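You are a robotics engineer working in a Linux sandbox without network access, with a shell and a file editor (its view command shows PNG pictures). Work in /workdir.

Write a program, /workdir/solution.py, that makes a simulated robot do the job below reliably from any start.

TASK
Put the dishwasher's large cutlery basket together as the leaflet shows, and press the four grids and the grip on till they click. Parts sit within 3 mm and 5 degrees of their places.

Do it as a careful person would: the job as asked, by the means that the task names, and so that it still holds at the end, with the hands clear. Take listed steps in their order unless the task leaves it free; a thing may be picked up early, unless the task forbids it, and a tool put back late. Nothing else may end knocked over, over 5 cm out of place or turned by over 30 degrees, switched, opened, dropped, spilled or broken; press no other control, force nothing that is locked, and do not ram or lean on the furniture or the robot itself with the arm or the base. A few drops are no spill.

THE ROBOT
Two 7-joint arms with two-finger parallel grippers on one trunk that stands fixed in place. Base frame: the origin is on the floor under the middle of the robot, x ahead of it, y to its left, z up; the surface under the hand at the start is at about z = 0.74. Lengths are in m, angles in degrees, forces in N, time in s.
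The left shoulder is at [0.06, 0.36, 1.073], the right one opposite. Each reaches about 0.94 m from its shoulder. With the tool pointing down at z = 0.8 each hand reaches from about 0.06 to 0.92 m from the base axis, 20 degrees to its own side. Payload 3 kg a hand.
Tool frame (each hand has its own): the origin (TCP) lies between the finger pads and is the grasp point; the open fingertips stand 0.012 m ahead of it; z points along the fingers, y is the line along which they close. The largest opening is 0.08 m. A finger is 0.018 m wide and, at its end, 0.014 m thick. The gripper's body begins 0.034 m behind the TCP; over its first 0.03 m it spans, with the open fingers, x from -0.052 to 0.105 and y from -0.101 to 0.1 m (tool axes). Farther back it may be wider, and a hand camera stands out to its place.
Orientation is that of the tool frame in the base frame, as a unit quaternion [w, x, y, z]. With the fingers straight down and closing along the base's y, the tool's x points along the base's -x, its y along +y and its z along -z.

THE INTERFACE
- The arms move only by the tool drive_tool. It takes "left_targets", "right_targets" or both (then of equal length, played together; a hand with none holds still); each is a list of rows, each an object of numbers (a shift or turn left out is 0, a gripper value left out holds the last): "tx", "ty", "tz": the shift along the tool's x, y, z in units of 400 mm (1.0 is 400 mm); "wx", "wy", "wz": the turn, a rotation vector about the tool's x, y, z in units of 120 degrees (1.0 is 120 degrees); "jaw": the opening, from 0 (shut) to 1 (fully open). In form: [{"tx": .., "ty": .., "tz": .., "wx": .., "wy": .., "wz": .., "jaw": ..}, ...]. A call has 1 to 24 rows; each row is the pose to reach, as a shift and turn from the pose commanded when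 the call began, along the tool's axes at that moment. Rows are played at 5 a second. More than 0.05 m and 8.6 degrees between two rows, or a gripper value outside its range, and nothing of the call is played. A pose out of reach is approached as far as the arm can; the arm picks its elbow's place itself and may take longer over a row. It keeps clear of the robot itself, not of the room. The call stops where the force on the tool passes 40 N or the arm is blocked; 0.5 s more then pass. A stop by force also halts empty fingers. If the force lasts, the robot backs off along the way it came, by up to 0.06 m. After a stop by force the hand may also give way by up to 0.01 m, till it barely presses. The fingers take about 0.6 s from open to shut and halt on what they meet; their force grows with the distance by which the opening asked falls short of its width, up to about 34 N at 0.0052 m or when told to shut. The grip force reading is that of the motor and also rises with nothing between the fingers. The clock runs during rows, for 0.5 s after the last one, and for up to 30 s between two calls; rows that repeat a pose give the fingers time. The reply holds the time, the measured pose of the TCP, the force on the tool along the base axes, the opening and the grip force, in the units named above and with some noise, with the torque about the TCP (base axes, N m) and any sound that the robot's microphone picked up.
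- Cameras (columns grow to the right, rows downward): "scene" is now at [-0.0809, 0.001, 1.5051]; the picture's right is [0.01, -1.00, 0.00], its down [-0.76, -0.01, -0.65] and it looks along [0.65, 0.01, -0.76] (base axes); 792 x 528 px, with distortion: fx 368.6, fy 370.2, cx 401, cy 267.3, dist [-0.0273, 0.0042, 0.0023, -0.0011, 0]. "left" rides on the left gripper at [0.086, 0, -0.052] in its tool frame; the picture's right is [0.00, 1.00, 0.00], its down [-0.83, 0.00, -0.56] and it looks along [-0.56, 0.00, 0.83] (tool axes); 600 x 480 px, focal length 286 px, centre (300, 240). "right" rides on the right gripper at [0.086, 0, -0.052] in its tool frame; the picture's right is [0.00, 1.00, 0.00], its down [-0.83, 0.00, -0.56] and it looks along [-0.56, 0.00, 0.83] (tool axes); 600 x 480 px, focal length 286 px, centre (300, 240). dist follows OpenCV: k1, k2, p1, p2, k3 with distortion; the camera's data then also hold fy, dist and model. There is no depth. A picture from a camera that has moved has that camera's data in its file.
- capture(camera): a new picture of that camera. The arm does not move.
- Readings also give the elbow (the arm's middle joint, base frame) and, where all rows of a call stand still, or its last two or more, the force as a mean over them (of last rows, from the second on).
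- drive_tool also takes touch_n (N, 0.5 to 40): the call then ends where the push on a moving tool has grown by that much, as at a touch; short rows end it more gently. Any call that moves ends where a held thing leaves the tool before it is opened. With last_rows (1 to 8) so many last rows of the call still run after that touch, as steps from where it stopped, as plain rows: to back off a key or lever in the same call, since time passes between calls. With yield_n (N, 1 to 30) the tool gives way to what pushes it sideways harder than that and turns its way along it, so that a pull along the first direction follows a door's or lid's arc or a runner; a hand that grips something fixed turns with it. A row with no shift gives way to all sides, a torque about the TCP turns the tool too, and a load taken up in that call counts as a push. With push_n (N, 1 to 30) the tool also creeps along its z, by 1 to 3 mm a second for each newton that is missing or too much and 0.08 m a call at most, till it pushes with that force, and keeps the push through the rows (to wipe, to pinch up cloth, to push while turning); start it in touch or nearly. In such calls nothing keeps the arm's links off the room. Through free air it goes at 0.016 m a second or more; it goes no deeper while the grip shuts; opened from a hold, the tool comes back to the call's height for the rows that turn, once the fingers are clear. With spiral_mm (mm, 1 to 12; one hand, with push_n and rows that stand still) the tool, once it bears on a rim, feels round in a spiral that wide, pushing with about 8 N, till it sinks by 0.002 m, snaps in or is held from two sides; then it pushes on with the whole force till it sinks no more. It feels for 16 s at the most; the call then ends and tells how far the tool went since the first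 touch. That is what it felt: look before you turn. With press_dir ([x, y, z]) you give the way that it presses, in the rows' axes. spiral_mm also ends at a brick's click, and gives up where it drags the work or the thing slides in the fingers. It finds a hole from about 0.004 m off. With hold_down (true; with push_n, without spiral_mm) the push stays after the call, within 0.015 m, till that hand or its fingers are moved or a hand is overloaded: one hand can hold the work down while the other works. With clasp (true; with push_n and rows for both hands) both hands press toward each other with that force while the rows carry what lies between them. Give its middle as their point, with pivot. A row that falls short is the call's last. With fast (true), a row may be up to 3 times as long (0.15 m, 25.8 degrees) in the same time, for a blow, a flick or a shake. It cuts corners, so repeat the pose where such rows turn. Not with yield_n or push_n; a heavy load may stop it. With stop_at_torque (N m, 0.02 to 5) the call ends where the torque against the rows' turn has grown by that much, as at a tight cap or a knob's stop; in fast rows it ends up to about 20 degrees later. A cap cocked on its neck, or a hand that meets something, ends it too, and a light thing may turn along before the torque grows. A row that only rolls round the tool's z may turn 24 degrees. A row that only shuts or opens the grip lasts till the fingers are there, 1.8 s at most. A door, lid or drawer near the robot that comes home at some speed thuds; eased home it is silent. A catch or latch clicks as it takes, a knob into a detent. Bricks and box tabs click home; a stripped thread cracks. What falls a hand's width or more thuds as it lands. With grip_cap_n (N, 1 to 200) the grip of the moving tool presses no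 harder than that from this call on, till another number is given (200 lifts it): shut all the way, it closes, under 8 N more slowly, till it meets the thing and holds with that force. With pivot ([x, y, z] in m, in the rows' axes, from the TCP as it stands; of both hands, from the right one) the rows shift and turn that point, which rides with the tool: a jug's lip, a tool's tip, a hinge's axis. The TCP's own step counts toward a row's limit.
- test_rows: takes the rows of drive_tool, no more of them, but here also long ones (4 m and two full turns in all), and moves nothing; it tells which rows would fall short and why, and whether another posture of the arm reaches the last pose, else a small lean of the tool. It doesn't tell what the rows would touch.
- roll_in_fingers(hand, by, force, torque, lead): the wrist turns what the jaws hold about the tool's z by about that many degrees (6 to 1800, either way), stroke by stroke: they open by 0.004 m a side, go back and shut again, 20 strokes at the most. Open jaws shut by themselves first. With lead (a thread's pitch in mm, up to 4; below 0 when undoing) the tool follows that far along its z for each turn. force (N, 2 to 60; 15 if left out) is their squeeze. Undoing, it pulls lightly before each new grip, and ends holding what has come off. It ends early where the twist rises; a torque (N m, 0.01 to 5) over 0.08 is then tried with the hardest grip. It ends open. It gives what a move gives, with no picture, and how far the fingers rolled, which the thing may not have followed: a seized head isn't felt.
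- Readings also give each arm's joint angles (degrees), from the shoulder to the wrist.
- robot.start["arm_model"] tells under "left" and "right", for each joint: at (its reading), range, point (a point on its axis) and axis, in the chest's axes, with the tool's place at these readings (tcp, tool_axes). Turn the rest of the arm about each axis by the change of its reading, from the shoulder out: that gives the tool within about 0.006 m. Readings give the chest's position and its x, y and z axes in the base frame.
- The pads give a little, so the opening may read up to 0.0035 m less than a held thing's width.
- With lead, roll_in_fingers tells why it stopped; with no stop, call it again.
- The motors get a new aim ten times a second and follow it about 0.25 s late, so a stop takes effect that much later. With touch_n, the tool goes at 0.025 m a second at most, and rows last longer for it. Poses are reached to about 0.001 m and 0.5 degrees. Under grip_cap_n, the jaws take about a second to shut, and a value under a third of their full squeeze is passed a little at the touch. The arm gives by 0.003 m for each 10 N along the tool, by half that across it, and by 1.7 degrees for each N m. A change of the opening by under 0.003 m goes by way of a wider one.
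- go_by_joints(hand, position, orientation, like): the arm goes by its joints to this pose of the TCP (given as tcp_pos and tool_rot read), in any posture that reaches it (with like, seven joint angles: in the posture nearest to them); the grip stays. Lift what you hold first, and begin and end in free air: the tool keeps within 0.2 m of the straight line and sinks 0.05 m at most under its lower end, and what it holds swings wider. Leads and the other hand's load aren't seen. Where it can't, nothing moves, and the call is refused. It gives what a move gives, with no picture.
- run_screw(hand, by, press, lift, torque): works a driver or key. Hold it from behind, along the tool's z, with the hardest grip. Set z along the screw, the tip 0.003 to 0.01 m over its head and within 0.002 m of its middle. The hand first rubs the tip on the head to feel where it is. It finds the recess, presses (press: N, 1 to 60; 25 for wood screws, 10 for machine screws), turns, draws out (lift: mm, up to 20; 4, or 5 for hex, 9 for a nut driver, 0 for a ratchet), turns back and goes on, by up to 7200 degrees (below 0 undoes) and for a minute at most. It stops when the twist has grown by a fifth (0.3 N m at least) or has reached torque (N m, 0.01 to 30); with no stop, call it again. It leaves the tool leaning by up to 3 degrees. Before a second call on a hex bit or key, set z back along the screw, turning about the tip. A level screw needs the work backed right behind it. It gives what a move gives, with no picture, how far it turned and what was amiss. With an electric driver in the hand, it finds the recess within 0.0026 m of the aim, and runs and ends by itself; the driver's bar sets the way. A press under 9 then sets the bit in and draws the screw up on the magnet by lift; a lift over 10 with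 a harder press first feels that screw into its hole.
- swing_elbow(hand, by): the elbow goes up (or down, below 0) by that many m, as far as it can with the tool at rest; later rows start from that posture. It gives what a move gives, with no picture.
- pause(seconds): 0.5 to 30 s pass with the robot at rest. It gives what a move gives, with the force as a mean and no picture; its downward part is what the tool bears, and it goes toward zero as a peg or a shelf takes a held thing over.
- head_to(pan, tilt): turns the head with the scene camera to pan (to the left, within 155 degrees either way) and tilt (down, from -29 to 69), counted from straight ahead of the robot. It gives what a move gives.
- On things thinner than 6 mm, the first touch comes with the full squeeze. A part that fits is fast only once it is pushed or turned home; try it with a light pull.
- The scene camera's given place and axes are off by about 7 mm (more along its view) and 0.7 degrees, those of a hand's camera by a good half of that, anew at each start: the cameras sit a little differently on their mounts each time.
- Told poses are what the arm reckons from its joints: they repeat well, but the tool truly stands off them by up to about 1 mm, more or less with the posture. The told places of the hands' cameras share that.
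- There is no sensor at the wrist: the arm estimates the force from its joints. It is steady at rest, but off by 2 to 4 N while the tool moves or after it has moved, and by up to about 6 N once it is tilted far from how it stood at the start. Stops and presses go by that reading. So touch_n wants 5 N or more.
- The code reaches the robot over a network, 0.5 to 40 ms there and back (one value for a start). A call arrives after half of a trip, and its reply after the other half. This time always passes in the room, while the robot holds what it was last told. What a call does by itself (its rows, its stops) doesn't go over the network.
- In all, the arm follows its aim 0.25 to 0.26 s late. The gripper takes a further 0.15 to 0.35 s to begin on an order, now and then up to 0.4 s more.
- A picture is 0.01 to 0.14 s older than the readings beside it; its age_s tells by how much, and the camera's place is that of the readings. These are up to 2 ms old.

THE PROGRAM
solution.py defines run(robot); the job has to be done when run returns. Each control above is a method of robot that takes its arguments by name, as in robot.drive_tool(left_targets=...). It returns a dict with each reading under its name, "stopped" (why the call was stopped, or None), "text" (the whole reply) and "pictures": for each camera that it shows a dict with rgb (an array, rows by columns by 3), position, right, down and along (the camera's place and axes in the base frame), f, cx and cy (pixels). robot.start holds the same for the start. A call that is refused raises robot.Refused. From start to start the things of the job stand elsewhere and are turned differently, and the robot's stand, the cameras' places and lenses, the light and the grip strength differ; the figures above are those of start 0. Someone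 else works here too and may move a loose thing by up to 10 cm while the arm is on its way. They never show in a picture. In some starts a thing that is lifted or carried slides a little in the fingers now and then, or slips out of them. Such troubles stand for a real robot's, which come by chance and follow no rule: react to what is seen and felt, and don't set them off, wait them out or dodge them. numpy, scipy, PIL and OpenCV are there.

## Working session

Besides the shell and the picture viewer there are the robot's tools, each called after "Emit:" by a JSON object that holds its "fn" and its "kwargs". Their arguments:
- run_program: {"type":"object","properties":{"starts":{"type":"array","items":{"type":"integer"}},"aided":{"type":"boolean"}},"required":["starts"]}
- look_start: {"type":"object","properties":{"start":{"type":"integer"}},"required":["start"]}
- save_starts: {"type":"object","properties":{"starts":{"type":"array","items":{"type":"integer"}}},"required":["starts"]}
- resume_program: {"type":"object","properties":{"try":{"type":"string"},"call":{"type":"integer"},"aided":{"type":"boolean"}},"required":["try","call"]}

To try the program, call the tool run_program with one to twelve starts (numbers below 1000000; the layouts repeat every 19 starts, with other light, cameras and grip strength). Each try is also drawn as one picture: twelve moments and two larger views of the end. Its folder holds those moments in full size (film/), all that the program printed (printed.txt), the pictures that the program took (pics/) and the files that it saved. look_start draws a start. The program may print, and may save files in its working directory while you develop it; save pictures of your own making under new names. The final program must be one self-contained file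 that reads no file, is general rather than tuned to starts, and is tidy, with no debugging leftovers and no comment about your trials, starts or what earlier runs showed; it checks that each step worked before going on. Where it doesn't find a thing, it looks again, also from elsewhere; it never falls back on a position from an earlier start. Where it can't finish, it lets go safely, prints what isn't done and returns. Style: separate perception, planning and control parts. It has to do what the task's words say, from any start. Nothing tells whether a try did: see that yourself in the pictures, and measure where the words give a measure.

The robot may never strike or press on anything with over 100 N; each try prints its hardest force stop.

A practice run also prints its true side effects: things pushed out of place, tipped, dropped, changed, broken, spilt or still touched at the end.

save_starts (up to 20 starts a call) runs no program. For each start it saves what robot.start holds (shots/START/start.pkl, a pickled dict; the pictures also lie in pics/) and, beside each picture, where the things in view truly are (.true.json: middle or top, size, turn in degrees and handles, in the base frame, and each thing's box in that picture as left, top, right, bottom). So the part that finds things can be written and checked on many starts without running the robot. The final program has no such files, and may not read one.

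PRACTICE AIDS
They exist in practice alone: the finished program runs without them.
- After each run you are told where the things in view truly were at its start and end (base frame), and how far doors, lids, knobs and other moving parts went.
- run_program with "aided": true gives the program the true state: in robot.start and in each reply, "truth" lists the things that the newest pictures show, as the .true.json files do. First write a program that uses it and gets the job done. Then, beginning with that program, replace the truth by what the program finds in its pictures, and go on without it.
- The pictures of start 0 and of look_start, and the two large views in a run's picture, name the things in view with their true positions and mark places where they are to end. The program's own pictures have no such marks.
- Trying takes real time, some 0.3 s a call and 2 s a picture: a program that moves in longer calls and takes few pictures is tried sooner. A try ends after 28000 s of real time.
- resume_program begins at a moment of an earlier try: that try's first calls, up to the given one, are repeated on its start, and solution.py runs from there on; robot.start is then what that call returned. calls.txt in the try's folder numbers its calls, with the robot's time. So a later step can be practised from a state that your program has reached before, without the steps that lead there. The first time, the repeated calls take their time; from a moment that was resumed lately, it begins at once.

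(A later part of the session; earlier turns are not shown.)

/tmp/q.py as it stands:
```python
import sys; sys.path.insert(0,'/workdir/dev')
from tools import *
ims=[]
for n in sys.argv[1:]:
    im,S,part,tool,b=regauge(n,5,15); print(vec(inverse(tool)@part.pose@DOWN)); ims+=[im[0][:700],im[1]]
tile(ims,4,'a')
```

View /workdir/pics/a.png

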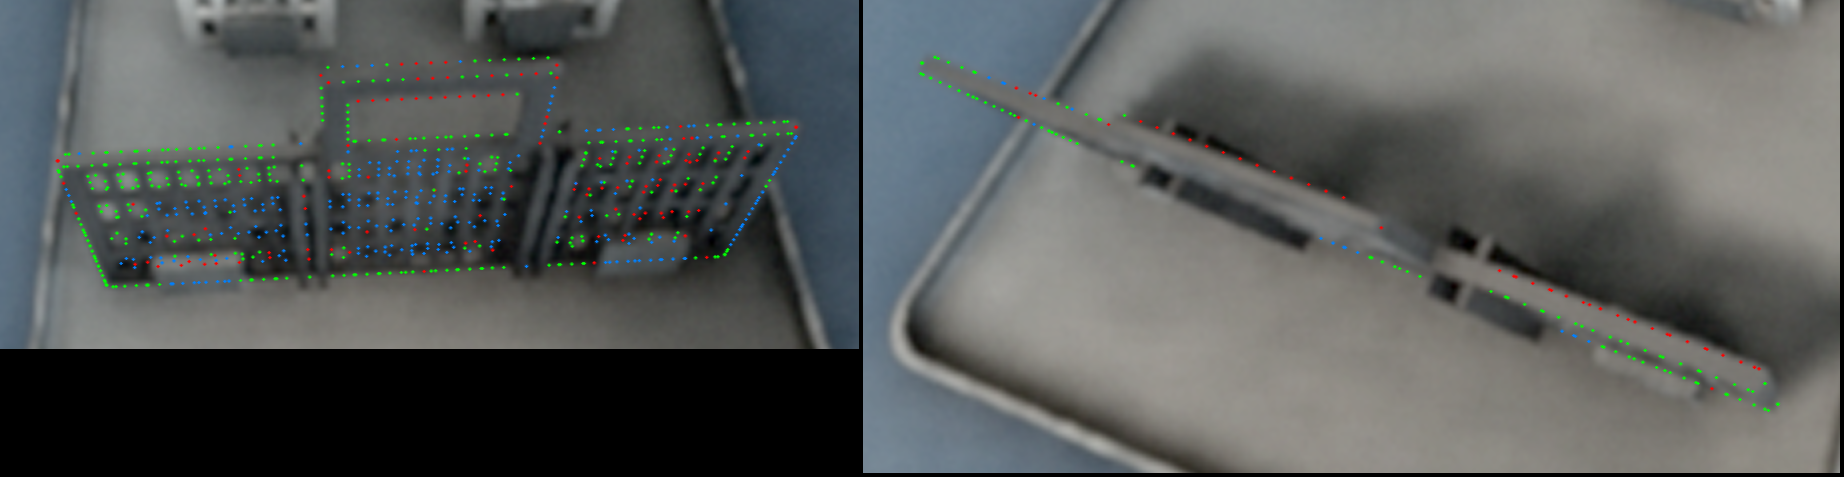

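```bash
cd /workdir/dev; python3 /tmp/q.py 014_start1/s082 014_start1/s141
```

```text
[   2.58   -0.62   84.78    1.57    0.22 -179.62]
[ 2.19 -0.81 84.06  0.02 -1.9   0.45]
```

View /workdir/pics/a.png

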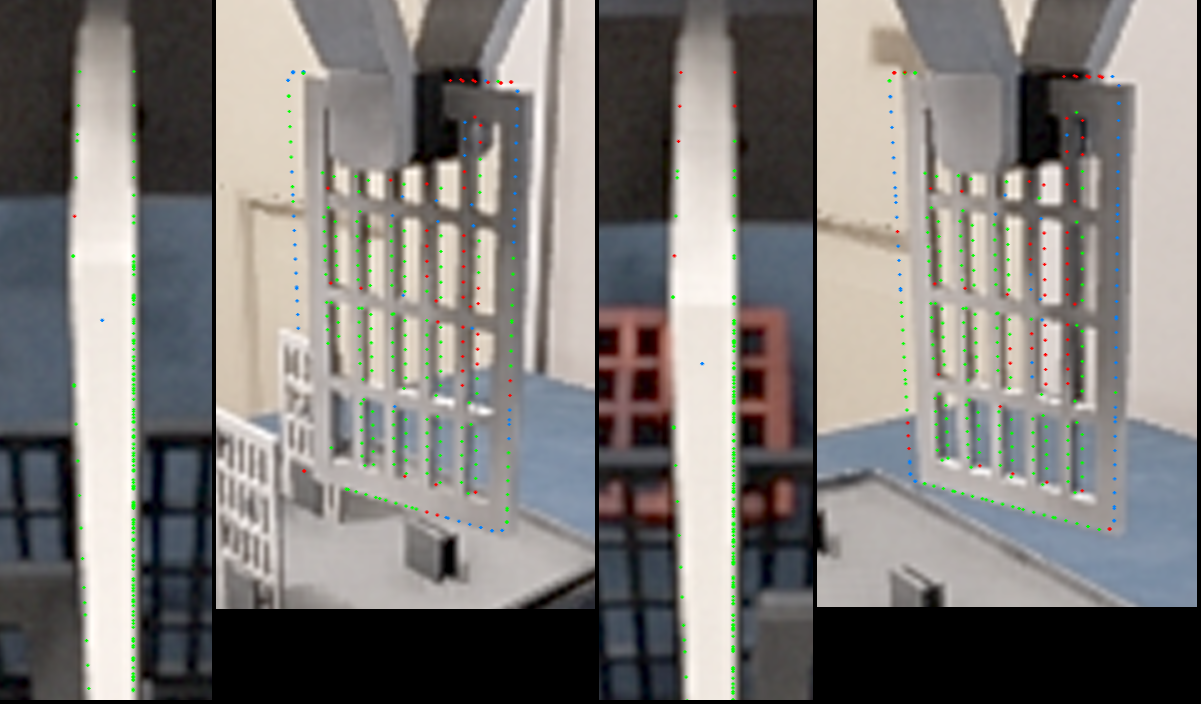

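```bash
cd /workdir; ls dev; wc -l dev/p*.py dev/dev.py dev/tools.py; ls
```

```text
base.py
c0.py
dev.py
e1.py
e2.py
e3.py
e4.py
e5.py
e6.py
e7.py
e8.py
g1.pkl
g1.py
g2.pkl
g2.py
g3.pkl
g3.py
g4.pkl
g4.py
g5.py
g6.py
leaf
log.py
mk.sh
p0_head.py
p1_shapes.py
p2_vision.py
p3_scene.py
p4_planning.py
p5_control.py
p6_job.py
par.sh
show.py
sm.sh
t_det.py
t_plan.py
t_rank.py
t_search.py
tools.py
   69 dev/p0_head.py
  165 dev/p1_shapes.py
  387 dev/p2_vision.py
  200 dev/p3_scene.py
  226 dev/p4_planning.py
   88 dev/p5_control.py
  288 dev/p6_job.py
   79 dev/dev.py
  118 dev/tools.py
 1620 total
dev
pics
runs
shots
solution.py
start0
truths.txt
```

```bash
cd /workdir/dev; cat p0_head.py p1_shapes.py
```

```text
import functools
import itertools

import cv2
import numpy as np
from scipy.spatial import cKDTree
from scipy.spatial.transform import Rotation

MM = 0.001
DEG = np.pi / 180


# ======================================================================================
# Geometry: poses are 4 x 4 matrices, lengths in m, angles in degrees unless told otherwise
# ======================================================================================

def shift(x=0.0, y=0.0, z=0.0):
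    pose = np.eye(4)
    pose[:3, 3] = x, y, z
    return pose


def turn(axis, degrees):
    pose = np.eye(4)
    pose[:3, :3] = Rotation.from_euler(axis, degrees, degrees=True).as_matrix()
    return pose


def inverse(pose):
    return np.linalg.inv(pose)


def apply(pose, points):
    return np.asarray(points) @ pose[:3, :3].T + pose[:3, 3]


def from_vector(vector):
    """The pose for a shift and a rotation vector (radians)."""
    pose = shift(*vector[:3])
    pose[:3, :3] = Rotation.from_rotvec(vector[3:]).as_matrix()
    return pose


def to_vector(pose):
    return np.r_[pose[:3, 3], Rotation.from_matrix(pose[:3, :3]).as_rotvec()]


def apart(a, b):
    """Distance and angle between two poses."""
    vector = to_vector(inverse(a) @ b)
    return np.linalg.norm(vector[:3]), np.linalg.norm(vector[3:]) / DEG


def raised(pose, height):
    return shift(z=height) @ pose


def yaw_of(pose):
    return np.arctan2(pose[1, 0], pose[0, 0]) / DEG


def lean_of(pose):
    return np.arccos(np.clip(pose[2, 2], -1, 1)) / DEG


def spread(mm, degrees):
    """Standard deviations of a pose, along and about its own axes."""
    return np.r_[np.broadcast_to(mm, 3) * MM, np.broadcast_to(degrees, 3) * DEG]


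# ======================================================================================
# The parts. Sizes in mm; each frame has x along the part and z up
# ======================================================================================

class Shape:
    """A union of boxes, with points sampled along its convex edges."""

    def __init__(self, boxes=(), tone=None, spacing=4.0, plain=(), lowest=-np.inf, top=np.inf):
        """Boxes are (x0, x1, y0, y1, z0, z1); plain ones hide things but give no edge points.

        Edges count from the height `lowest` up, where they stand against the background; from the
        height `top` up they also count where they show by their shading alone.
        """
        self.boxes = np.sort(np.reshape(list(boxes) + list(plain), (-1, 3, 2)), axis=2).transpose(0, 2, 1) * MM
        self.bounds = np.array([self.boxes[:, 0].min(axis=0), self.boxes[:, 1].max(axis=0)])
        self.corners = np.array([corner for box in self.boxes for corner in itertools.product(*box.T)])
        self.tone = tone
        points, tangents, faces = [np.zeros((0, 3))], [np.zeros((0, 3))], [np.zeros((0, 2, 3))]
        for box, axis, i, j in itertools.product(self.boxes[:len(boxes)], range(3), (0, 1), (0, 1)):
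            u, v = (axis + 1) % 3, (axis + 2) % 3
            length = box[1, axis] - box[0, axis]
            count = max(1, round(length / (spacing * MM)))
            line = np.zeros((count, 3))
            line[:, axis] = box[0, axis] + (np.arange(count) + 0.5) * length / count
            line[:, u], line[:, v] = box[i, u], box[j, v]
            first, second, along = np.eye(3)[u] * (2 * i - 1), np.eye(3)[v] * (2 * j - 1), np.eye(3)[axis]
            line = line[line[:, 2] >= lowest * MM]
            for a, b, c in itertools.product((-1, 1), (-1, 1), (-6, 6)):
                if (a, b) != (-1, -1):
                    line = line[self.distance(line + 0.1 * MM * (a * first + b * second + c * along)) > 0]
            points.append(line)
            tangents.append(np.tile(along, (len(line), 1)))
            faces.append(np.tile([first, second], (len(line), 1, 1)))
        self.points, self.tangents, self.faces = map(np.concatenate, (points, tangents, faces))
        self.creases = self.points[:, 2] >= top * MM
        self.outward = self.faces.sum(axis=1)
        self.outward[self.creases & (self.outward[:, 2] > 0), 2] = 0

    def distance(self, points):
        """How far each point is from the shape; 0 inside it."""
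        gaps = np.maximum(np.maximum(self.boxes[:, 0] - points[:, None], points[:, None] - self.boxes[:, 1]), 0)
        return np.sqrt(np.min(np.sum(gaps ** 2, axis=2), axis=1))

    def skin(self, spacing):
        """Points all over the boxes' faces."""
        faces = []
        for low, high in self.boxes:
            ticks = [np.linspace(a, b, int(np.ceil((b - a) / spacing)) + 1) for a, b in zip(low, high)]
            block = np.stack(np.meshgrid(*ticks), axis=-1).reshape(-1, 3)
            faces.append(block[np.any((block == low) | (block == high), axis=1)])
        return np.concatenate(faces)


def bars(low, high, windows, border, bar=3.0):
    """Spans of the frame and the bars of a row of equal windows."""
    first, last = np.broadcast_to(border, 2)
    pitch = (high - low - first - last + bar) / windows
    inner = [low + first + k * pitch for k in range(1, windows)]
    return [(low, low + first)] + [(end - bar, end) for end in inner] + [(high - last, high)]


def lattice(xs, ys, zs):
    """Boxes of a panel with windows, from its bars' spans along each axis (one span: its thickness)."""
    spans = [xs, ys, zs]
    whole = [(each[0][0], each[-1][1]) for each in spans]
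    return [sum(whole[:axis] + [span] + whole[axis + 1:], ())
            for axis in range(3) if len(spans[axis]) > 1 for span in spans[axis]]


def mirrored(boxes):
    """The boxes with their mirror images in x and in y."""
    images = {tuple(np.sort(np.reshape(box, (3, 2)) * [[x], [y], [1]]).ravel())
              for box in boxes for x in (1, -1) for y in (1, -1)}
    return sorted(images)


class Kind:
    """A sort of thing: its detailed shape, a plain hull to search and to steer by, and how it is fitted.

    A picture has to bear out `least` of its edge points for it to count as found. `tips` is the height on the part that the fingertips reach down to, `widths` what they close on (along
    its y and, where they can, its x), and `depth` how far it travels from its first touch to its seat.
    """

    def __init__(self, name, shape, hull, least, tips=0.0, widths=(), depth=0.0, clicks=False):
        self.name, self.shape, self.hull, self.least, self.clicks = name, shape, hull, least, clicks
        self.tips, self.widths, self.depth = tips * MM, np.multiply(widths, MM), depth * MM
        self.middle = hull.bounds.mean(axis=0)
        self.skin = hull.skin(8 * MM)


def make_basket():
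    rows = bars(0, 92, 4, (9, 6.8), 2.6)
    side = lattice(bars(-112, 112, 24, 6.1, 2.6), [(61, 64)], rows)
    end = lattice([(109, 112)], bars(-61, 61, 13, 5.8, 2.6), rows)
    floor = [(-109, 109, -61, 61, 0, 4)]
    ribs = [(31.7, 35, 56, 61, 4, 91.9), (39, 42.3, 56, 61, 4, 91.9), (104, 109, 2.5, 5.8, 4, 91.9)]
    shape = Shape(mirrored(side + end), "grey", 5, floor + mirrored(ribs), lowest=20, top=91)
    return Kind("basket", shape, Shape([(-112, 112, -64, 64, 0, 92)], "dark", 9), 130)


def make_wall():
    panel = lattice(bars(-108.5, 108.5, 23, 6, 2.8), [(-2, 2)], bars(0, 88, 4, 6, 2.8))
    handle = [(24.5, 31.5, -2.4, 2.4, 88, 118), (-31.5, 31.5, -2.4, 2.4, 118, 128)]
    ribs = [(31.7, 35, -7, 7, 0, 87.9), (39, 42.3, -7, 7, 0, 87.9)]
    shape = Shape(panel + mirrored(handle), "dark", 4, mirrored(ribs), top=87)
    hull = Shape([(-108.5, 108.5, -2, 2, 0, 88)] + mirrored(handle), "dark", 8)
    return Kind("handle wall", shape, hull, 180, tips=112, widths=[4], depth=88)


def make_divider():
    panel = lattice(bars(-29.1, 29.1, 5, 6.2, 3.4), [(-1.55, 1.55)], bars(0, 88, 4, (5.5, 6.2), 3.4))
    hull = Shape([(-29.1, 29.1, -1.5, 1.5, 0, 88)], "white", 5)
    return Kind("divider", Shape(panel, "white", 3, top=87), hull, 90, tips=72, widths=[3], depth=88)


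def make_grid():
    plate = lattice(bars(-37, 37, 4, 5, 3.1), bars(-30.5, 30.5, 4, 5, 3.1), [(8, 11)])
    fin = [(-15, 15, -2.5, 2.5, 11, 25)]
    skirts = mirrored([(31.5, 34, -12, 12, 0, 8), (-15.5, 15.5, 25.5, 28, 0, 8)])
    shape = Shape(plate, "orange", 2.5, fin + skirts, lowest=10.9, top=10.9)
    hull = Shape([(-37, 37, -30.5, 30.5, 8, 11)], "orange", 5, fin + [(-32, 32, -26, 26, 0, 8)])
    return Kind("grid", shape, hull, 90, tips=14, widths=[5, 30], depth=8, clicks=True)


def make_grip():
    block = [(-36.3, 36.3, -7, 7, 0, 16)]
    shape, hull = Shape(block, "orange", 1.5), Shape(block, "orange", 3)
    return Kind("grip", shape, hull, 50, tips=4.5, widths=[14, 72.6], depth=10, clicks=True)


def make_leaflet():
    """Its board, which leans back; the frame's z runs up along it."""
    board = [(-210, 210, 0, 2, 0, 301)]
    return Kind("leaflet", Shape(board, "white", 8), Shape(board, "white", 15), 40)


BASKET, WALL, DIVIDER, GRID, GRIP, LEAFLET = (
    make() for make in (make_basket, make_wall, make_divider, make_grid, make_grip, make_leaflet))

TABLE = 0.74
TRAY_FLOOR = 4 * MM
TALLEST = 0.14              # nothing but the leaflet stands higher above the table
LEAFLET_LEAN = turn("x", -30)

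# The leaflet's steps: each part with its seat in the basket's frame
STEPS = [(WALL, shift(z=4 * MM)),
         *[(DIVIDER, shift(x * 37 * MM, y * 31.5 * MM, 4 * MM) @ turn("z", 90)) for x in (-1, 1) for y in (-1, 1)],
         *[(GRID, shift(x * 73.8 * MM, y * 31.5 * MM, 84 * MM)) for x in (-1, 1) for y in (-1, 1)],
         (GRIP, shift(z=122 * MM))]

# The hand in the tool's frame
CAMERA = shift(0.0866, 0, -0.052) @ turn("y", -34.18) @ turn("z", 90)
PALM = Shape(plain=[(-32, 32, -103, 103, -105, -35), (-52, 60, -30, 30, -120, -55), (60, 108, -22, 22, -90, -32),
                    (-65, 65, -65, 65, -300, -120)])
WIDE = 0.08


@functools.lru_cache(maxsize=64)
def fingers(gap):
    """The two fingers in the tool's frame, a little larger than they are."""
    inner = gap / MM / 2 - 1.5
    boxes = [(-11, 11, inner, inner + 18, -14, 13), (-14, 14, inner + 4, inner + 30, -45, -14)]
    return Shape(plain=mirrored(boxes))
```

```bash
cd /workdir/dev; cat p2_vision.py
```

```text
# ======================================================================================
# Perception: fitting the models' edges to pictures
# ======================================================================================

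TONES = {"orange": (1, -0.5, -0.5), "grey": (1, 0, -1), "dark": (0, -0.3, -0.7), "white": (0.6, 0.4, 0)}
DULL = ("grey", "dark")


class Estimate:
    """A pose that a fit may adjust, held by a prior."""

    def __init__(self, pose, sigma=None):
        self.pose = self.prior = pose
        self.sigma = sigma
        self.error = sigma      # standard deviations after a fit


class Body:
    """A shape that rides on an estimate. If that has no sigma, it only hides what lies behind it."""

    def __init__(self, shape, estimate):
        self.shape, self.estimate = shape, estimate
        self.support = 0.0      # share of its visible edge points that the pictures bear out
        self.weakest = 0.0      # that share in the picture that agrees least
        self.count = 0          # their number

    @property
    def pose(self):
        return self.estimate.pose

    @property
    def merit(self):
        return self.support * self.count


class Picture:
    """A camera picture with its told pose, the camera's mounting error and the arm's own."""

    def __init__(self, data, mount, blinds=()):
        self.rgb = data["rgb"]
        self.focal = np.array([data["f"], data.get("fy", data["f"])])
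        self.centre = np.array([data["cx"], data["cy"]]) - 0.5
        self.dist = np.asarray(data.get("dist", np.zeros(5)), float)
        self.told = shift(*data["position"])
        axes = np.c_[data["right"], data["down"], data["along"]]
        self.told[:3, :3] = Rotation.from_matrix(axes).as_matrix()
        self.mount = mount
        self.sway = Estimate(np.eye(4))
        self.blinds = list(blinds)
        self._layers = {}

    @property
    def pose(self):
        return self.told @ self.sway.pose @ self.mount.pose

    def project(self, points):
        """Pixels of points in the base frame, and whether they lie in the picture."""
        local = apply(inverse(self.pose), points)
        depth = np.maximum(local[:, 2:], 1e-4)
        flat = local[:, :2] / depth
        if self.dist.any():
            k1, k2, p1, p2, _ = self.dist
            x, y = flat.T
            r2 = np.minimum(x * x + y * y, 3.0)
            gain = 1 + k1 * r2 + k2 * r2 * r2
            flat = np.c_[x * gain + 2 * p1 * x * y + p2 * (r2 + 2 * x * x),
                         y * gain + p1 * (r2 + 2 * y * y) + 2 * p2 * x * y]
        pixels = flat * self.focal + self.centre
        limit = np.array(self.rgb.shape[1::-1]) - 5
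        return pixels, (local[:, 2] > 0.01) & np.all((pixels > 4) & (pixels < limit), axis=1)

    def layer(self, tone, blur=0.6):
        """The picture as one channel in which a part of that tone is brighter than its background."""
        if (tone, blur) not in self._layers:
            mixed = self._busyness() if tone == "busy" else self.rgb.astype(np.float32) @ np.float32(TONES[tone])
            self._layers[tone, blur] = cv2.GaussianBlur(mixed, (0, 0), blur)
        return self._layers[tone, blur]

    def _busyness(self):
        """From 0 on plain surfaces to 40 on lattices."""
        shade = np.log(self.layer("white") + 20)
        ripple = np.abs(shade - cv2.GaussianBlur(shade, (0, 0), 1.5))
        ripple = cv2.morphologyEx(ripple, cv2.MORPH_CLOSE, np.ones((5, 5)))
        return np.minimum(500 * cv2.morphologyEx(ripple, cv2.MORPH_OPEN, np.ones((7, 7))), 40)


def sample(image, pixels, method=cv2.INTER_CUBIC):
    """Values of an image at an array of sub-pixel places."""
    pixels = pixels.astype(np.float32)
    return cv2.remap(image, pixels[..., 0], pixels[..., 1], method, borderMode=cv2.BORDER_REPLICATE)


def ray_hits(body, eye, points):
    """For the rays from the eye through the points: is the body met before them, and behind them?"""
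    back = inverse(body.pose)
    origin = apply(back, eye).astype(np.float32)
    rays = (apply(back, points) - origin).astype(np.float32)
    slopes = 1 / np.where(np.abs(rays) < 1e-9, np.float32(1e-9), rays)

    def spans(boxes, slopes):
        enter, leave = 0, np.inf
        for axis in range(3):
            low = slopes[:, axis, None] * (boxes[:, 0, axis] - origin[axis])
            high = slopes[:, axis, None] * (boxes[:, 1, axis] - origin[axis])
            enter, leave = np.maximum(enter, np.minimum(low, high)), np.minimum(leave, np.maximum(low, high))
        return enter, enter < leave

    before, behind = np.zeros((2, len(points)), bool)
    near = np.flatnonzero(spans(body.shape.bounds[None].astype(np.float32), slopes)[1])
    enter, hit = spans(body.shape.boxes.astype(np.float32), slopes[near])
    before[near] = np.any(hit & (enter < 1), axis=1)
    behind[near] = np.any(hit & (enter >= 1), axis=1)
    return before, behind


class Outline:
    """The edge points of a body that a picture can show."""

    def __init__(self, picture, body, others):
        self.picture, self.body = picture, body
        shape, eye = body.shape, picture.pose[:3, 3]
        sight = apply(inverse(body.pose), eye) - shape.points
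        sight /= np.linalg.norm(sight, axis=1, keepdims=True)
        facing = np.einsum("nkj,nj->nk", shape.faces, sight)
        rim = facing.min(axis=1) <= 0
        pixels, inside = picture.project(apply(body.pose, shape.points))
        lengthwise = np.abs(np.sum(shape.tangents * sight, axis=1)) > 0.97
        index = np.flatnonzero(inside & (facing.max(axis=1) > 0) & ~lengthwise & (rim | shape.creases))
        probes = apply(body.pose, shape.points[index] + 0.1 * MM * shape.faces[index].sum(axis=1))
        hidden, backed = ray_hits(body, eye, probes)
        on_white = np.zeros(len(index), bool)
        for other in itertools.chain(others, picture.blinds):
            if other is not body:
                before, behind = ray_hits(other, eye, probes)
                hidden |= before
                if shape.tone in DULL and other.shape.tone == "white":
                    on_white |= behind
                elif other.shape.tone == shape.tone or (shape.tone in DULL and other.shape.tone):
                    backed |= behind
        keep = ~hidden & (shape.creases[index] | ~backed)
        signed = (rim[index] & ~backed) | (shape.creases[index] & (shape.tone == "orange"))
        signed &= ~(shape.creases[index] & (shape.tone == "dark"))     # a lit top may be the brighter side
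        self.index, self.free, self.on_white = index[keep], signed[keep], on_white[keep]
        self.locate()
        self.room = self._room()

    def locate(self):
        """Project the points, with the normals that lead out of the body in the picture."""
        shape, pose = self.body.shape, self.body.pose
        points = shape.points[self.index]
        self.pixels = self.picture.project(apply(pose, points))[0]
        along = self.picture.project(apply(pose, points + MM * shape.tangents[self.index]))[0] - self.pixels
        out = self.picture.project(apply(pose, points + MM * shape.outward[self.index]))[0] - self.pixels
        normals = np.c_[along[:, 1], -along[:, 0]] / np.linalg.norm(along, axis=1, keepdims=True)
        self.normals = normals * np.where(np.sum(normals * out, axis=1) < 0, -1, 1)[:, None]

    def _room(self):
        """How far one may look from each point without meeting a like edge; 0 where edges merge."""
        room = np.where(self.free, np.inf, 2.0)
        if len(room):
            i, j = cKDTree(self.pixels).query_pairs(12, output_type="ndarray").T
            i, j = np.r_[i, j], np.r_[j, i]
            gap = np.abs(np.sum((self.pixels[j] - self.pixels[i]) * self.normals[i], axis=1))
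            alike = np.sum(self.normals[i] * self.normals[j], axis=1)
            rival = (gap > 0.5) & (alike > 0.9) & self.free[j] & self.free[i]
            np.minimum.at(room, i[rival], np.maximum(0.6 * gap[rival], 2.0))
            merged = (gap > 0.3) & (gap < 2.0) & (np.abs(alike) > 0.97) & (self.free[j] | ~self.free[i])
            room[i[merged]] = 0
        return room

    def match(self, reach):
        """Look along each normal for the edge. Sets where it was found and how much it counts."""
        self.locate()
        self.found, self.weights = self.pixels, np.zeros(len(self.index))
        if not len(self.index):
            return
        steps = np.arange(-reach - 1.0, reach + 1.01, 0.5)
        places = self.pixels[:, None] + steps[None, :, None] * self.normals[:, None]
        tone, shade = (sample(self.picture.layer(name), places) for name in (self.body.shape.tone, "white"))
        tone = np.where(self.on_white[:, None], -shade, tone)
        slope = np.where(self.free[:, None], tone[:, :-2] - tone[:, 2:], np.abs(shade[:, :-2] - shade[:, 2:]))
        left, middle, right = slope[:, :-2], slope[:, 1:-1], slope[:, 2:]
        peaks = (middle >= left) & (middle > right) & (middle > 0)
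        merit = np.where(peaks, middle * np.exp(-0.5 * (steps[2:-2] / (0.7 * reach)) ** 2), 0)
        rows, best = np.arange(len(merit)), merit.argmax(axis=1)
        left, middle, right = left[rows, best], middle[rows, best], right[rows, best]
        fine = 0.25 * (left - right) / np.minimum(left - 2 * middle + right, -1e-6)
        self.found = self.pixels + (steps[2:-2][best] + np.clip(fine, -0.5, 0.5))[:, None] * self.normals
        usable = (merit[rows, best] > 0) & (self.room >= reach)
        self.weights = np.where(usable, np.clip((middle - 1.0) / 5.0, 0, 1), 0)

    def misses(self):
        """Distances in pixels from the projected edges out to the found ones."""
        points = apply(self.body.pose, self.body.shape.points[self.index])
        return np.sum((self.found - self.picture.project(points)[0]) * self.normals, axis=1)

    def slopes(self):
        """How the projected edges move with the body, the camera's mount and the arm's sway."""
        picture, points = self.picture, self.body.shape.points[self.index]
        to_camera = inverse(picture.pose) @ self.body.estimate.pose
        local = apply(to_camera, points)
        gain = self.normals * picture.focal / local[:, 2:]
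        pull = np.c_[gain, -np.sum(gain * local[:, :2], axis=1) / local[:, 2]]
        on_body, on_arm = pull @ to_camera[:3, :3], pull @ picture.mount.pose[:3, :3].T
        return [(self.body.estimate, np.c_[on_body, np.cross(points, on_body)]),
                (picture.mount, -np.c_[pull, np.cross(local, pull)]),
                (picture.sway, -np.c_[on_arm, np.cross(apply(picture.mount.pose, local), on_arm)])]


EDGE_NOISE = 0.6    # pixels; more than the true scatter, as neighbouring points err alike


def fit(pictures, bodies, reaches=(6, 4, 3, 2, 1.5)):
    """Adjust every estimate that has a sigma until the bodies' edges meet those in the pictures."""
    fitted = [body for body in bodies if body.estimate.sigma is not None]
    free = [body.estimate for body in fitted] + [e for picture in pictures for e in (picture.sway, picture.mount)]
    slots = {}
    for estimate in free:
        if estimate.sigma is not None and estimate not in slots:
            slots[estimate] = np.arange(6) + 6 * len(slots)
    size = 6 * len(slots) + len(pictures) * len(fitted)
    swell = np.zeros(size - 6 * len(slots))     # the blur makes bright things look larger
    for stage, reach in enumerate(reaches):
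        if stage in (0, len(reaches) - 2):
            outlines = [Outline(picture, body, bodies) for picture in pictures for body in fitted]
        for outline in outlines:
            outline.match(reach)
        for _ in range(3):
            normal, push = np.zeros((size, size)), np.zeros(size)
            for number, outline in enumerate(outlines):
                miss = outline.misses() - swell[number] * outline.free
                weights = outline.weights / (1 + (miss / (0.25 * reach)) ** 2) ** 2 / EDGE_NOISE ** 2
                parts = [(slots[owner], slope) for owner, slope in outline.slopes() if owner in slots]
                parts.append(([6 * len(slots) + number], outline.free[:, None]))
                columns, slope = np.concatenate([p[0] for p in parts]), np.hstack([p[1] for p in parts])
                normal[np.ix_(columns, columns)] += slope.T @ (slope * weights[:, None])
                push[columns] += slope.T @ (miss * weights)
            sigma = np.concatenate([estimate.sigma for estimate in slots] + [np.full(len(swell), 0.3)])
            strain = np.concatenate([to_vector(inverse(e.prior) @ e.pose) for e in slots] + [swell])
            normal += np.diag(sigma ** -2.0)
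            step = np.linalg.solve(normal, push - strain / sigma ** 2)
            for estimate, columns in slots.items():
                estimate.pose = estimate.pose @ from_vector(step[columns])
            swell += step[6 * len(slots):]
    errors = np.sqrt(np.diag(np.linalg.inv(normal)))
    for outline, amount in zip(outlines, swell):
        outline.left_over = outline.misses() - amount * outline.free
        outline.good = (np.abs(outline.left_over) < 0.6) & (outline.weights > 0.2)
    for body in fitted:
        good = [outline.good[outline.room > 0] for outline in outlines if outline.body is body]
        body.count = int(sum(map(np.sum, good)))
        body.support = body.count / max(sum(map(len, good)), 1)
        body.weakest = min((each.mean() for each in good if len(each) >= 20), default=0.0)
    for estimate, columns in slots.items():
        estimate.error = errors[columns]
    return outlines


# --------------------------------------------------------------------------------------
# Searching: trying a shape at many places and turns on a level
# --------------------------------------------------------------------------------------

CONTRAST = {"orange": 40.0, "grey": 12.0, "dark": 20.0, "white": 35.0, "busy": 15.0}


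def scan(picture, shape, pose, frame, radius, step, turns, others=(), tone=None):
    """Score a pose's shifts along a frame's x and y, and turns about its z, by the contrast of its outline.

    Returns the best score and pose for each turn, the best first.
    """
    ticks = np.arange(-radius, radius + step / 2, step)
    shifts = np.array([(x, y, 0) for x in ticks for y in ticks]) @ frame[:3, :3].T
    to_camera = inverse(picture.pose)
    width = 0.7 * step * picture.focal[0] / np.linalg.norm(pose[:3, 3] - picture.pose[:3, 3])
    tone = tone or shape.tone
    layer = picture.layer(tone, max(0.6, round(0.6 * width * 2) / 2))
    moves = (shifts @ to_camera[:3, :3].T).astype(np.float32)
    results = []
    for angle in turns:
        turned = frame @ turn("z", angle) @ inverse(frame) @ pose
        outline = Outline(picture, Body(shape, Estimate(turned)), others)
        chosen = np.flatnonzero(outline.free & (outline.room > 0))
        chosen = chosen[::1 + len(chosen) // 250]
        if len(chosen) < 12:
            continue
        local = apply(to_camera @ turned, shape.points[outline.index[chosen]]).astype(np.float32) + moves[:, None]
        pixels = local[..., :2] / np.maximum(local[..., 2:], 0.01) * np.float32(picture.focal) + np.float32(picture.centre)
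        across = np.float32(outline.normals[chosen] * max(width, 1.0))
        contrast = sample(layer, pixels - across, cv2.INTER_LINEAR) - sample(layer, pixels + across, cv2.INTER_LINEAR)
        inside = (pixels[..., 0] > 0) & (pixels[..., 0] < layer.shape[1]) & (pixels[..., 1] > 0) & (pixels[..., 1] < layer.shape[0])
        scores = np.sum(np.tanh(contrast / CONTRAST[tone]) * inside, axis=1) / (len(chosen) + 10)
        results.append((scores.max(), shift(*shifts[scores.argmax()]) @ turned))
    return sorted(results, key=lambda result: -result[0])


def upright_at(pose):
    """The frame in which a thing on the table shifts and turns."""
    return shift(*pose[:3, 3])


def sharpened(picture, kind, pose, others, frame=None):
    """The pose within a few millimetres and degrees of a rough one that matches a picture best."""
    frame = upright_at(pose) if frame is None else frame
    nearer = scan(picture, kind.shape, pose, frame, 6 * MM, MM, np.linspace(-4, 4, 7), others)
    return nearer[0][1] if nearer else pose


def fitted_from(pictures, kind, pose, sigma, others):
    body = Body(kind.shape, Estimate(pose, sigma))
    fit(pictures, [body, *others])
    return body


def distinct(poses, distance, angle):
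    """The poses that differ from those before them."""
    kept = []
    for pose in poses:
        if all(np.any(np.greater(apart(pose, other), (distance, angle))) for other in kept):
            kept.append(pose)
    return kept


def track(pictures, kind, pose, sigma, others, frame=None):
    """Fit a thing that is either where it was thought to be, or up to some 2 cm and 20 degrees from there."""
    starts = [pose]
    for picture in pictures:
        rough = scan(picture, kind.hull, pose, upright_at(pose) if frame is None else frame,
                     0.021, 3 * MM, np.arange(-20, 21, 4), others)
        starts += [sharpened(picture, kind, start, others, frame)
                   for start in distinct([pose] + [found for _, found in rough[:1]], 4 * MM, 3)]
    bodies = [fitted_from(pictures, kind, start, sigma, others) for start in distinct(starts, MM, 1)]
    return max(bodies, key=lambda body: body.merit * (1.05 if body is bodies[0] else 1.0))


def screened(picture, points, hulls):
    """Which points are hidden behind any of the hulls?"""
    points = np.atleast_2d(points)
    return np.any([ray_hits(hull, picture.pose[:3, 3], points)[0] for hull in hulls] + [np.zeros(len(points))], axis=0)


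def search(picture, kind, rest, centres, yaws, radius, count, hulls, tone):
    """The likeliest poses of a thing that rests like `rest` within a radius of any of the centres."""
    results, chosen = [], []
    thin = np.ptp(kind.hull.bounds, axis=0) < 6 * MM      # seen edge-on, a plate looks like any line
    for x, y in centres:
        sight = apply(shift(x, y) @ rest, kind.middle) - picture.pose[:3, 3]
        sight /= np.linalg.norm(sight)
        turns = [yaw for yaw in yaws if np.all(np.abs(sight @ (turn("z", yaw) @ rest)[:3, :3])[thin] > 0.25)]
        results += scan(picture, kind.hull, shift(x, y) @ rest, shift(x, y), radius, 5 * MM, turns, tone=tone)
    for score, pose in sorted(results, key=lambda result: -result[0]):
        if score < 0.15 or len(chosen) == count:
            break
        if (all(np.linalg.norm((pose - other)[:3, 3]) > 0.02 for other in chosen)
                and not screened(picture, apply(pose, kind.middle), hulls)[0]):
            chosen.append(pose)
    return chosen


def busy_cells(picture, cells, height, hulls):
    """The cells of the table, 0.1 m wide, over which a lattice shows at that height."""
    ticks = np.linspace(-0.045, 0.045, 7)
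    spread_out = np.array([(x, y, TABLE + height) for x in ticks for y in ticks])
    chosen = []
    for cell in cells:
        points = spread_out + np.r_[cell, 0]
        pixels, inside = picture.project(points)
        busy = sample(picture.layer("busy", 3), pixels[None], cv2.INTER_LINEAR)[0] > 13
        if np.any(busy & inside & ~screened(picture, points, hulls)):
            chosen.append(cell)
    return chosen


def orange_spots(picture):
    """Middles of the orange patches in a picture, taken to lie on the table."""
    colour = cv2.GaussianBlur(picture.rgb.astype(np.float32), (0, 0), 0.8)
    redness = colour @ np.float32((1, -1, 0)) / (colour.sum(axis=2) + 30)
    mask = cv2.morphologyEx((redness > 0.17).astype(np.uint8), cv2.MORPH_CLOSE, np.ones((5, 5)))
    _, _, stats, middles = cv2.connectedComponentsWithStats(mask)
    spots = []
    for area, middle in zip(stats[1:, cv2.CC_STAT_AREA], middles[1:]):
        ray = picture.pose[:3, :3] @ np.r_[(middle - picture.centre) / picture.focal, 1]
        depth = (TABLE + 0.012 - picture.pose[2, 3]) / min(ray[2], -0.01)
        if area * (depth / picture.focal[0]) ** 2 > 2e-4 and depth < 1.2:
            spots.append((picture.pose[:3, 3] + depth * ray)[:2])
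    return spots
```

```bash
cd /workdir/dev; cat p3_scene.py
```

```text
# --------------------------------------------------------------------------------------
# The scene: what is known about the things on the table, and how pictures change it
# --------------------------------------------------------------------------------------

CELLS = np.array([(x, y) for x in np.arange(0.25, 1.0, 0.1) for y in np.arange(-0.7, 0.75, 0.1)])
STANDING = spread((4, 4, 1), (0.2, 0.2, 3))
MOUNTING = spread(4, 0.6)
OWN_ARM = spread(0.5, 0.07)
OTHER_ARM = spread(1.5, 0.25)


class Thing:
    def __init__(self, kind, pose):
        self.kind, self.pose = kind, pose

    def body(self, sigma=None):
        return Body(self.kind.shape, Estimate(self.pose, sigma))

    @property
    def middle(self):
        return apply(self.pose, self.kind.middle)

    def overlaps(self, other):
        return any(a.kind.hull.distance(apply(inverse(a.pose), b.middle[None]))[0] < 0.025
                   for a, b in ((self, other), (other, self)))


def levelled(pose):
    return shift(pose[0, 3], pose[1, 3], TABLE) @ turn("z", yaw_of(pose))


def looseness(kind):
    """How far a thing may differ from the way in which it was taken to rest."""
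    if kind is BASKET:
        return spread((5, 5, 3), (0.5, 0.5, 3))
    return spread((5, 5, 3), 6 if kind.clicks else (1.5, 1.5, 3))


class Scene:
    def __init__(self):
        self.basket = self.leaflet = None
        self.loose = []         # parts that are still to be fitted
        self.fitted = []        # (kind, seat) of those in the basket

    def contents(self):
        return [Thing(kind, self.basket.pose @ seat) for kind, seat in self.fitted] if self.basket else []

    def things(self, *without):
        everything = [self.basket, self.leaflet, *self.loose, *self.contents()]
        return [thing for thing in everything if thing is not None and thing not in without]

    def screens(self, *without):
        """Bodies that only hide what is behind them."""
        return [thing.body() for thing in self.things(*without)]

    def cloud(self, *without):
        """Points all over the things, for the hands to keep away from."""
        return np.concatenate([apply(thing.pose, thing.kind.skin) for thing in self.things(*without)] + [np.zeros((1, 3))])

    def detect(self, picture, kind):
        """Things of a kind that a picture seems to show and that aren't known yet, the likeliest first."""
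        known, screens = self.things(), self.screens()
        starts = [start for start in self._candidates(picture, kind) if not any(map(Thing(kind, start).overlaps, known))]
        bodies = [fitted_from([picture], kind, sharpened(picture, kind, start, screens), looseness(kind), screens)
                  for start in distinct(starts, 4 * MM, 4)]
        bodies.sort(key=lambda body: -body.merit)
        found = []
        for body in bodies:
            thing = Thing(kind, body.pose)
            if (body.support > 0.3 and body.count > kind.least and body.merit > 0.3 * bodies[0].merit
                    and not any(map(thing.overlaps, known + found))):
                found.append(thing)
        return found

    def _candidates(self, picture, kind):
        """Rough poses at which a picture may show a kind of thing."""
        hulls = [Body(thing.kind.hull, Estimate(thing.pose)) for thing in (self.leaflet, self.basket) if thing]
        rest, yaws = shift(z=TABLE + TRAY_FLOOR / 2), np.arange(0, 180, 5)
        places = np.c_[CELLS, np.full(len(CELLS), TABLE)]
        cells = CELLS[np.linalg.norm(places - picture.pose[:3, 3], axis=1) < 0.8]
        if kind is LEAFLET:
            cells = [cell for cell in cells if cell[0] > 0.6 and abs(cell[1]) < 0.4]
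            return search(picture, kind, rest @ LEAFLET_LEAN, cells, np.arange(-129, -50, 3), 0.05, 4, hulls, "white")
        if kind.clicks:
            return search(picture, kind, rest, orange_spots(picture), yaws, 0.025, 10, hulls, "orange")
        cells, count = busy_cells(picture, cells, 0.045, hulls), 10 if kind is DIVIDER else 3
        return [pose for tone in (kind.hull.tone, "busy")
                for pose in search(picture, kind, rest, cells, yaws, 0.05, count, hulls, tone)]

    def confirm(self, part, pictures):
        """Measure a loose part in close pictures. Tells whether they all show it."""
        body = track(pictures, part.kind, part.pose, looseness(part.kind), self.screens(part))
        if body.weakest < 0.28 or body.support < 0.38 or body.count < 60:
            return False
        part.pose = body.pose
        return True

    def measure_basket(self, picture, hidden_by=()):
        """The basket's pose in one picture; None if it isn't near where it was."""
        body = track([picture], BASKET, self.basket.pose, looseness(BASKET), [*self.screens(self.basket), *hidden_by])
        if body.support < 0.4 or body.count < 100:
            return None
        self.basket.pose = levelled(body.pose)
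        return body.pose

    def measure_leaflet(self, pictures):
        """Place the leaflet, which the hands must not brush, as well as these pictures allow."""
        for picture in pictures:
            self.leaflet = self.leaflet or next(iter(self.detect(picture, LEAFLET)), None)
        if self.leaflet:
            sigma = spread((8, 8, 3), (0.5, 0.5, 3))
            self.leaflet.pose = track(pictures, LEAFLET, self.leaflet.pose, sigma, self.screens(self.leaflet)).pose

    def calibrate(self, mount, pictures):
        """Find how a hand's camera truly sits, from its pictures of the basket. Tells whether they agree."""
        seen = [self.measure_basket(picture) for picture in pictures]
        usable = [(picture, pose) for picture, pose in zip(pictures, seen) if pose is not None]
        if len(usable) < 3:
            return False
        for picture, pose in usable:
            seen_from = self.basket.pose @ inverse(pose) @ picture.pose
            picture.sway = Estimate(np.eye(4), OWN_ARM)
            picture.sway.pose = inverse(picture.told) @ seen_from @ inverse(mount.pose)
        basket, mount.sigma = self.basket.body(spread((10, 10, 0.5), (0.05, 0.05, 5))), MOUNTING
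        fit([picture for picture, _ in usable], [basket, *self.screens(self.basket)], (2, 2, 2, 1.5))
        sways = [np.abs(to_vector(picture.sway.pose)) for picture, _ in usable]
        mount.sigma = None
        for picture in pictures:
            picture.sway = Estimate(np.eye(4))
        if basket.weakest < 0.35 or np.any(sways > 4 * OWN_ARM):
            mount.pose = mount.prior
            return False
        self.basket.pose = levelled(basket.pose)
        return True

    def _align(self, pictures, hidden_by):
        """Fit the basket to the working hand's picture (the first) and to the other hand's, whose arm errs otherwise."""
        if self.measure_basket(pictures[-1], hidden_by) is None:
            return None
        basket = self.basket.body(STANDING)
        for picture in pictures[1:]:
            picture.sway.sigma = OTHER_ARM
        fit(pictures, [basket, *self.screens(self.basket), *hidden_by])
        for picture in pictures:
            picture.sway.sigma = None
        self.basket.pose = levelled(basket.pose)
        return basket

    def gauge(self, pictures, part, tool):
        """Measure a held part and the basket together, as the working arm sees them.

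        Returns the basket's pose; None if it isn't where it was, or the part isn't seen.
        """
        basket = self._align(pictures, [part.body()])
        if basket is None:
            return None
        sigma = in_fingers(tool, part.pose)
        held = track(pictures, part.kind, part.pose, sigma, self.screens(), tool @ turn("x", 90))
        held.estimate.prior = squeezed(tool, held.pose)
        for picture in pictures[1:]:
            picture.sway.sigma = OTHER_ARM
        fit(pictures, [basket, held, *self.screens(self.basket)], (3, 2, 2, 1.5))
        if min(basket.support, held.support) < 0.4 or min(basket.count, held.count) < 50:
            return None
        part.pose, self.basket.pose = held.pose, levelled(basket.pose)
        return basket.pose

    def offset_from_seat(self, pictures, kind, seat):
        """How a part sits, counted from its seat; None if it isn't seen there."""
        basket = self._align(pictures, [Thing(kind, self.basket.pose @ seat).body()])
        if basket is None:
            return None
        bodies = [fitted_from(pictures, kind, raised(basket.pose @ seat, height), spread((1, 1, 2), 1), self.screens())
                  for height in (0, 0.005, 0.01, 0.016, 0.022, 0.03, 0.04)]
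        part = max(bodies, key=lambda body: body.support * (1.1 if body is bodies[0] else 1.0))
        if part.support < 0.4 or part.count < 25:
            return None
        return inverse(basket.pose @ seat) @ part.pose


def pinched_axis(tool, pose):
    """Which of a part's axes the fingers close along."""
    return np.argmax(np.abs(pose[:3, :3].T @ tool[:3, 1]))


def in_fingers(tool, pose):
    """How far a held part may differ from its last known pose: it shifts and turns between the pads."""
    pinched = np.arange(3) == pinched_axis(tool, pose)
    return spread(np.where(pinched, 1, 3), np.where(pinched, 3, 1))


def squeezed(tool, pose):
    """The nearest pose that the fingers allow a part: square to the pads and midway between them."""
    local = inverse(tool) @ pose
    normal = local[:3, pinched_axis(tool, pose)]
    square = from_vector(np.r_[0, 0, 0, np.cross(normal, (0, np.sign(normal[1]), 0))]) @ local
    square[1, 3] = 0
    return tool @ square
```

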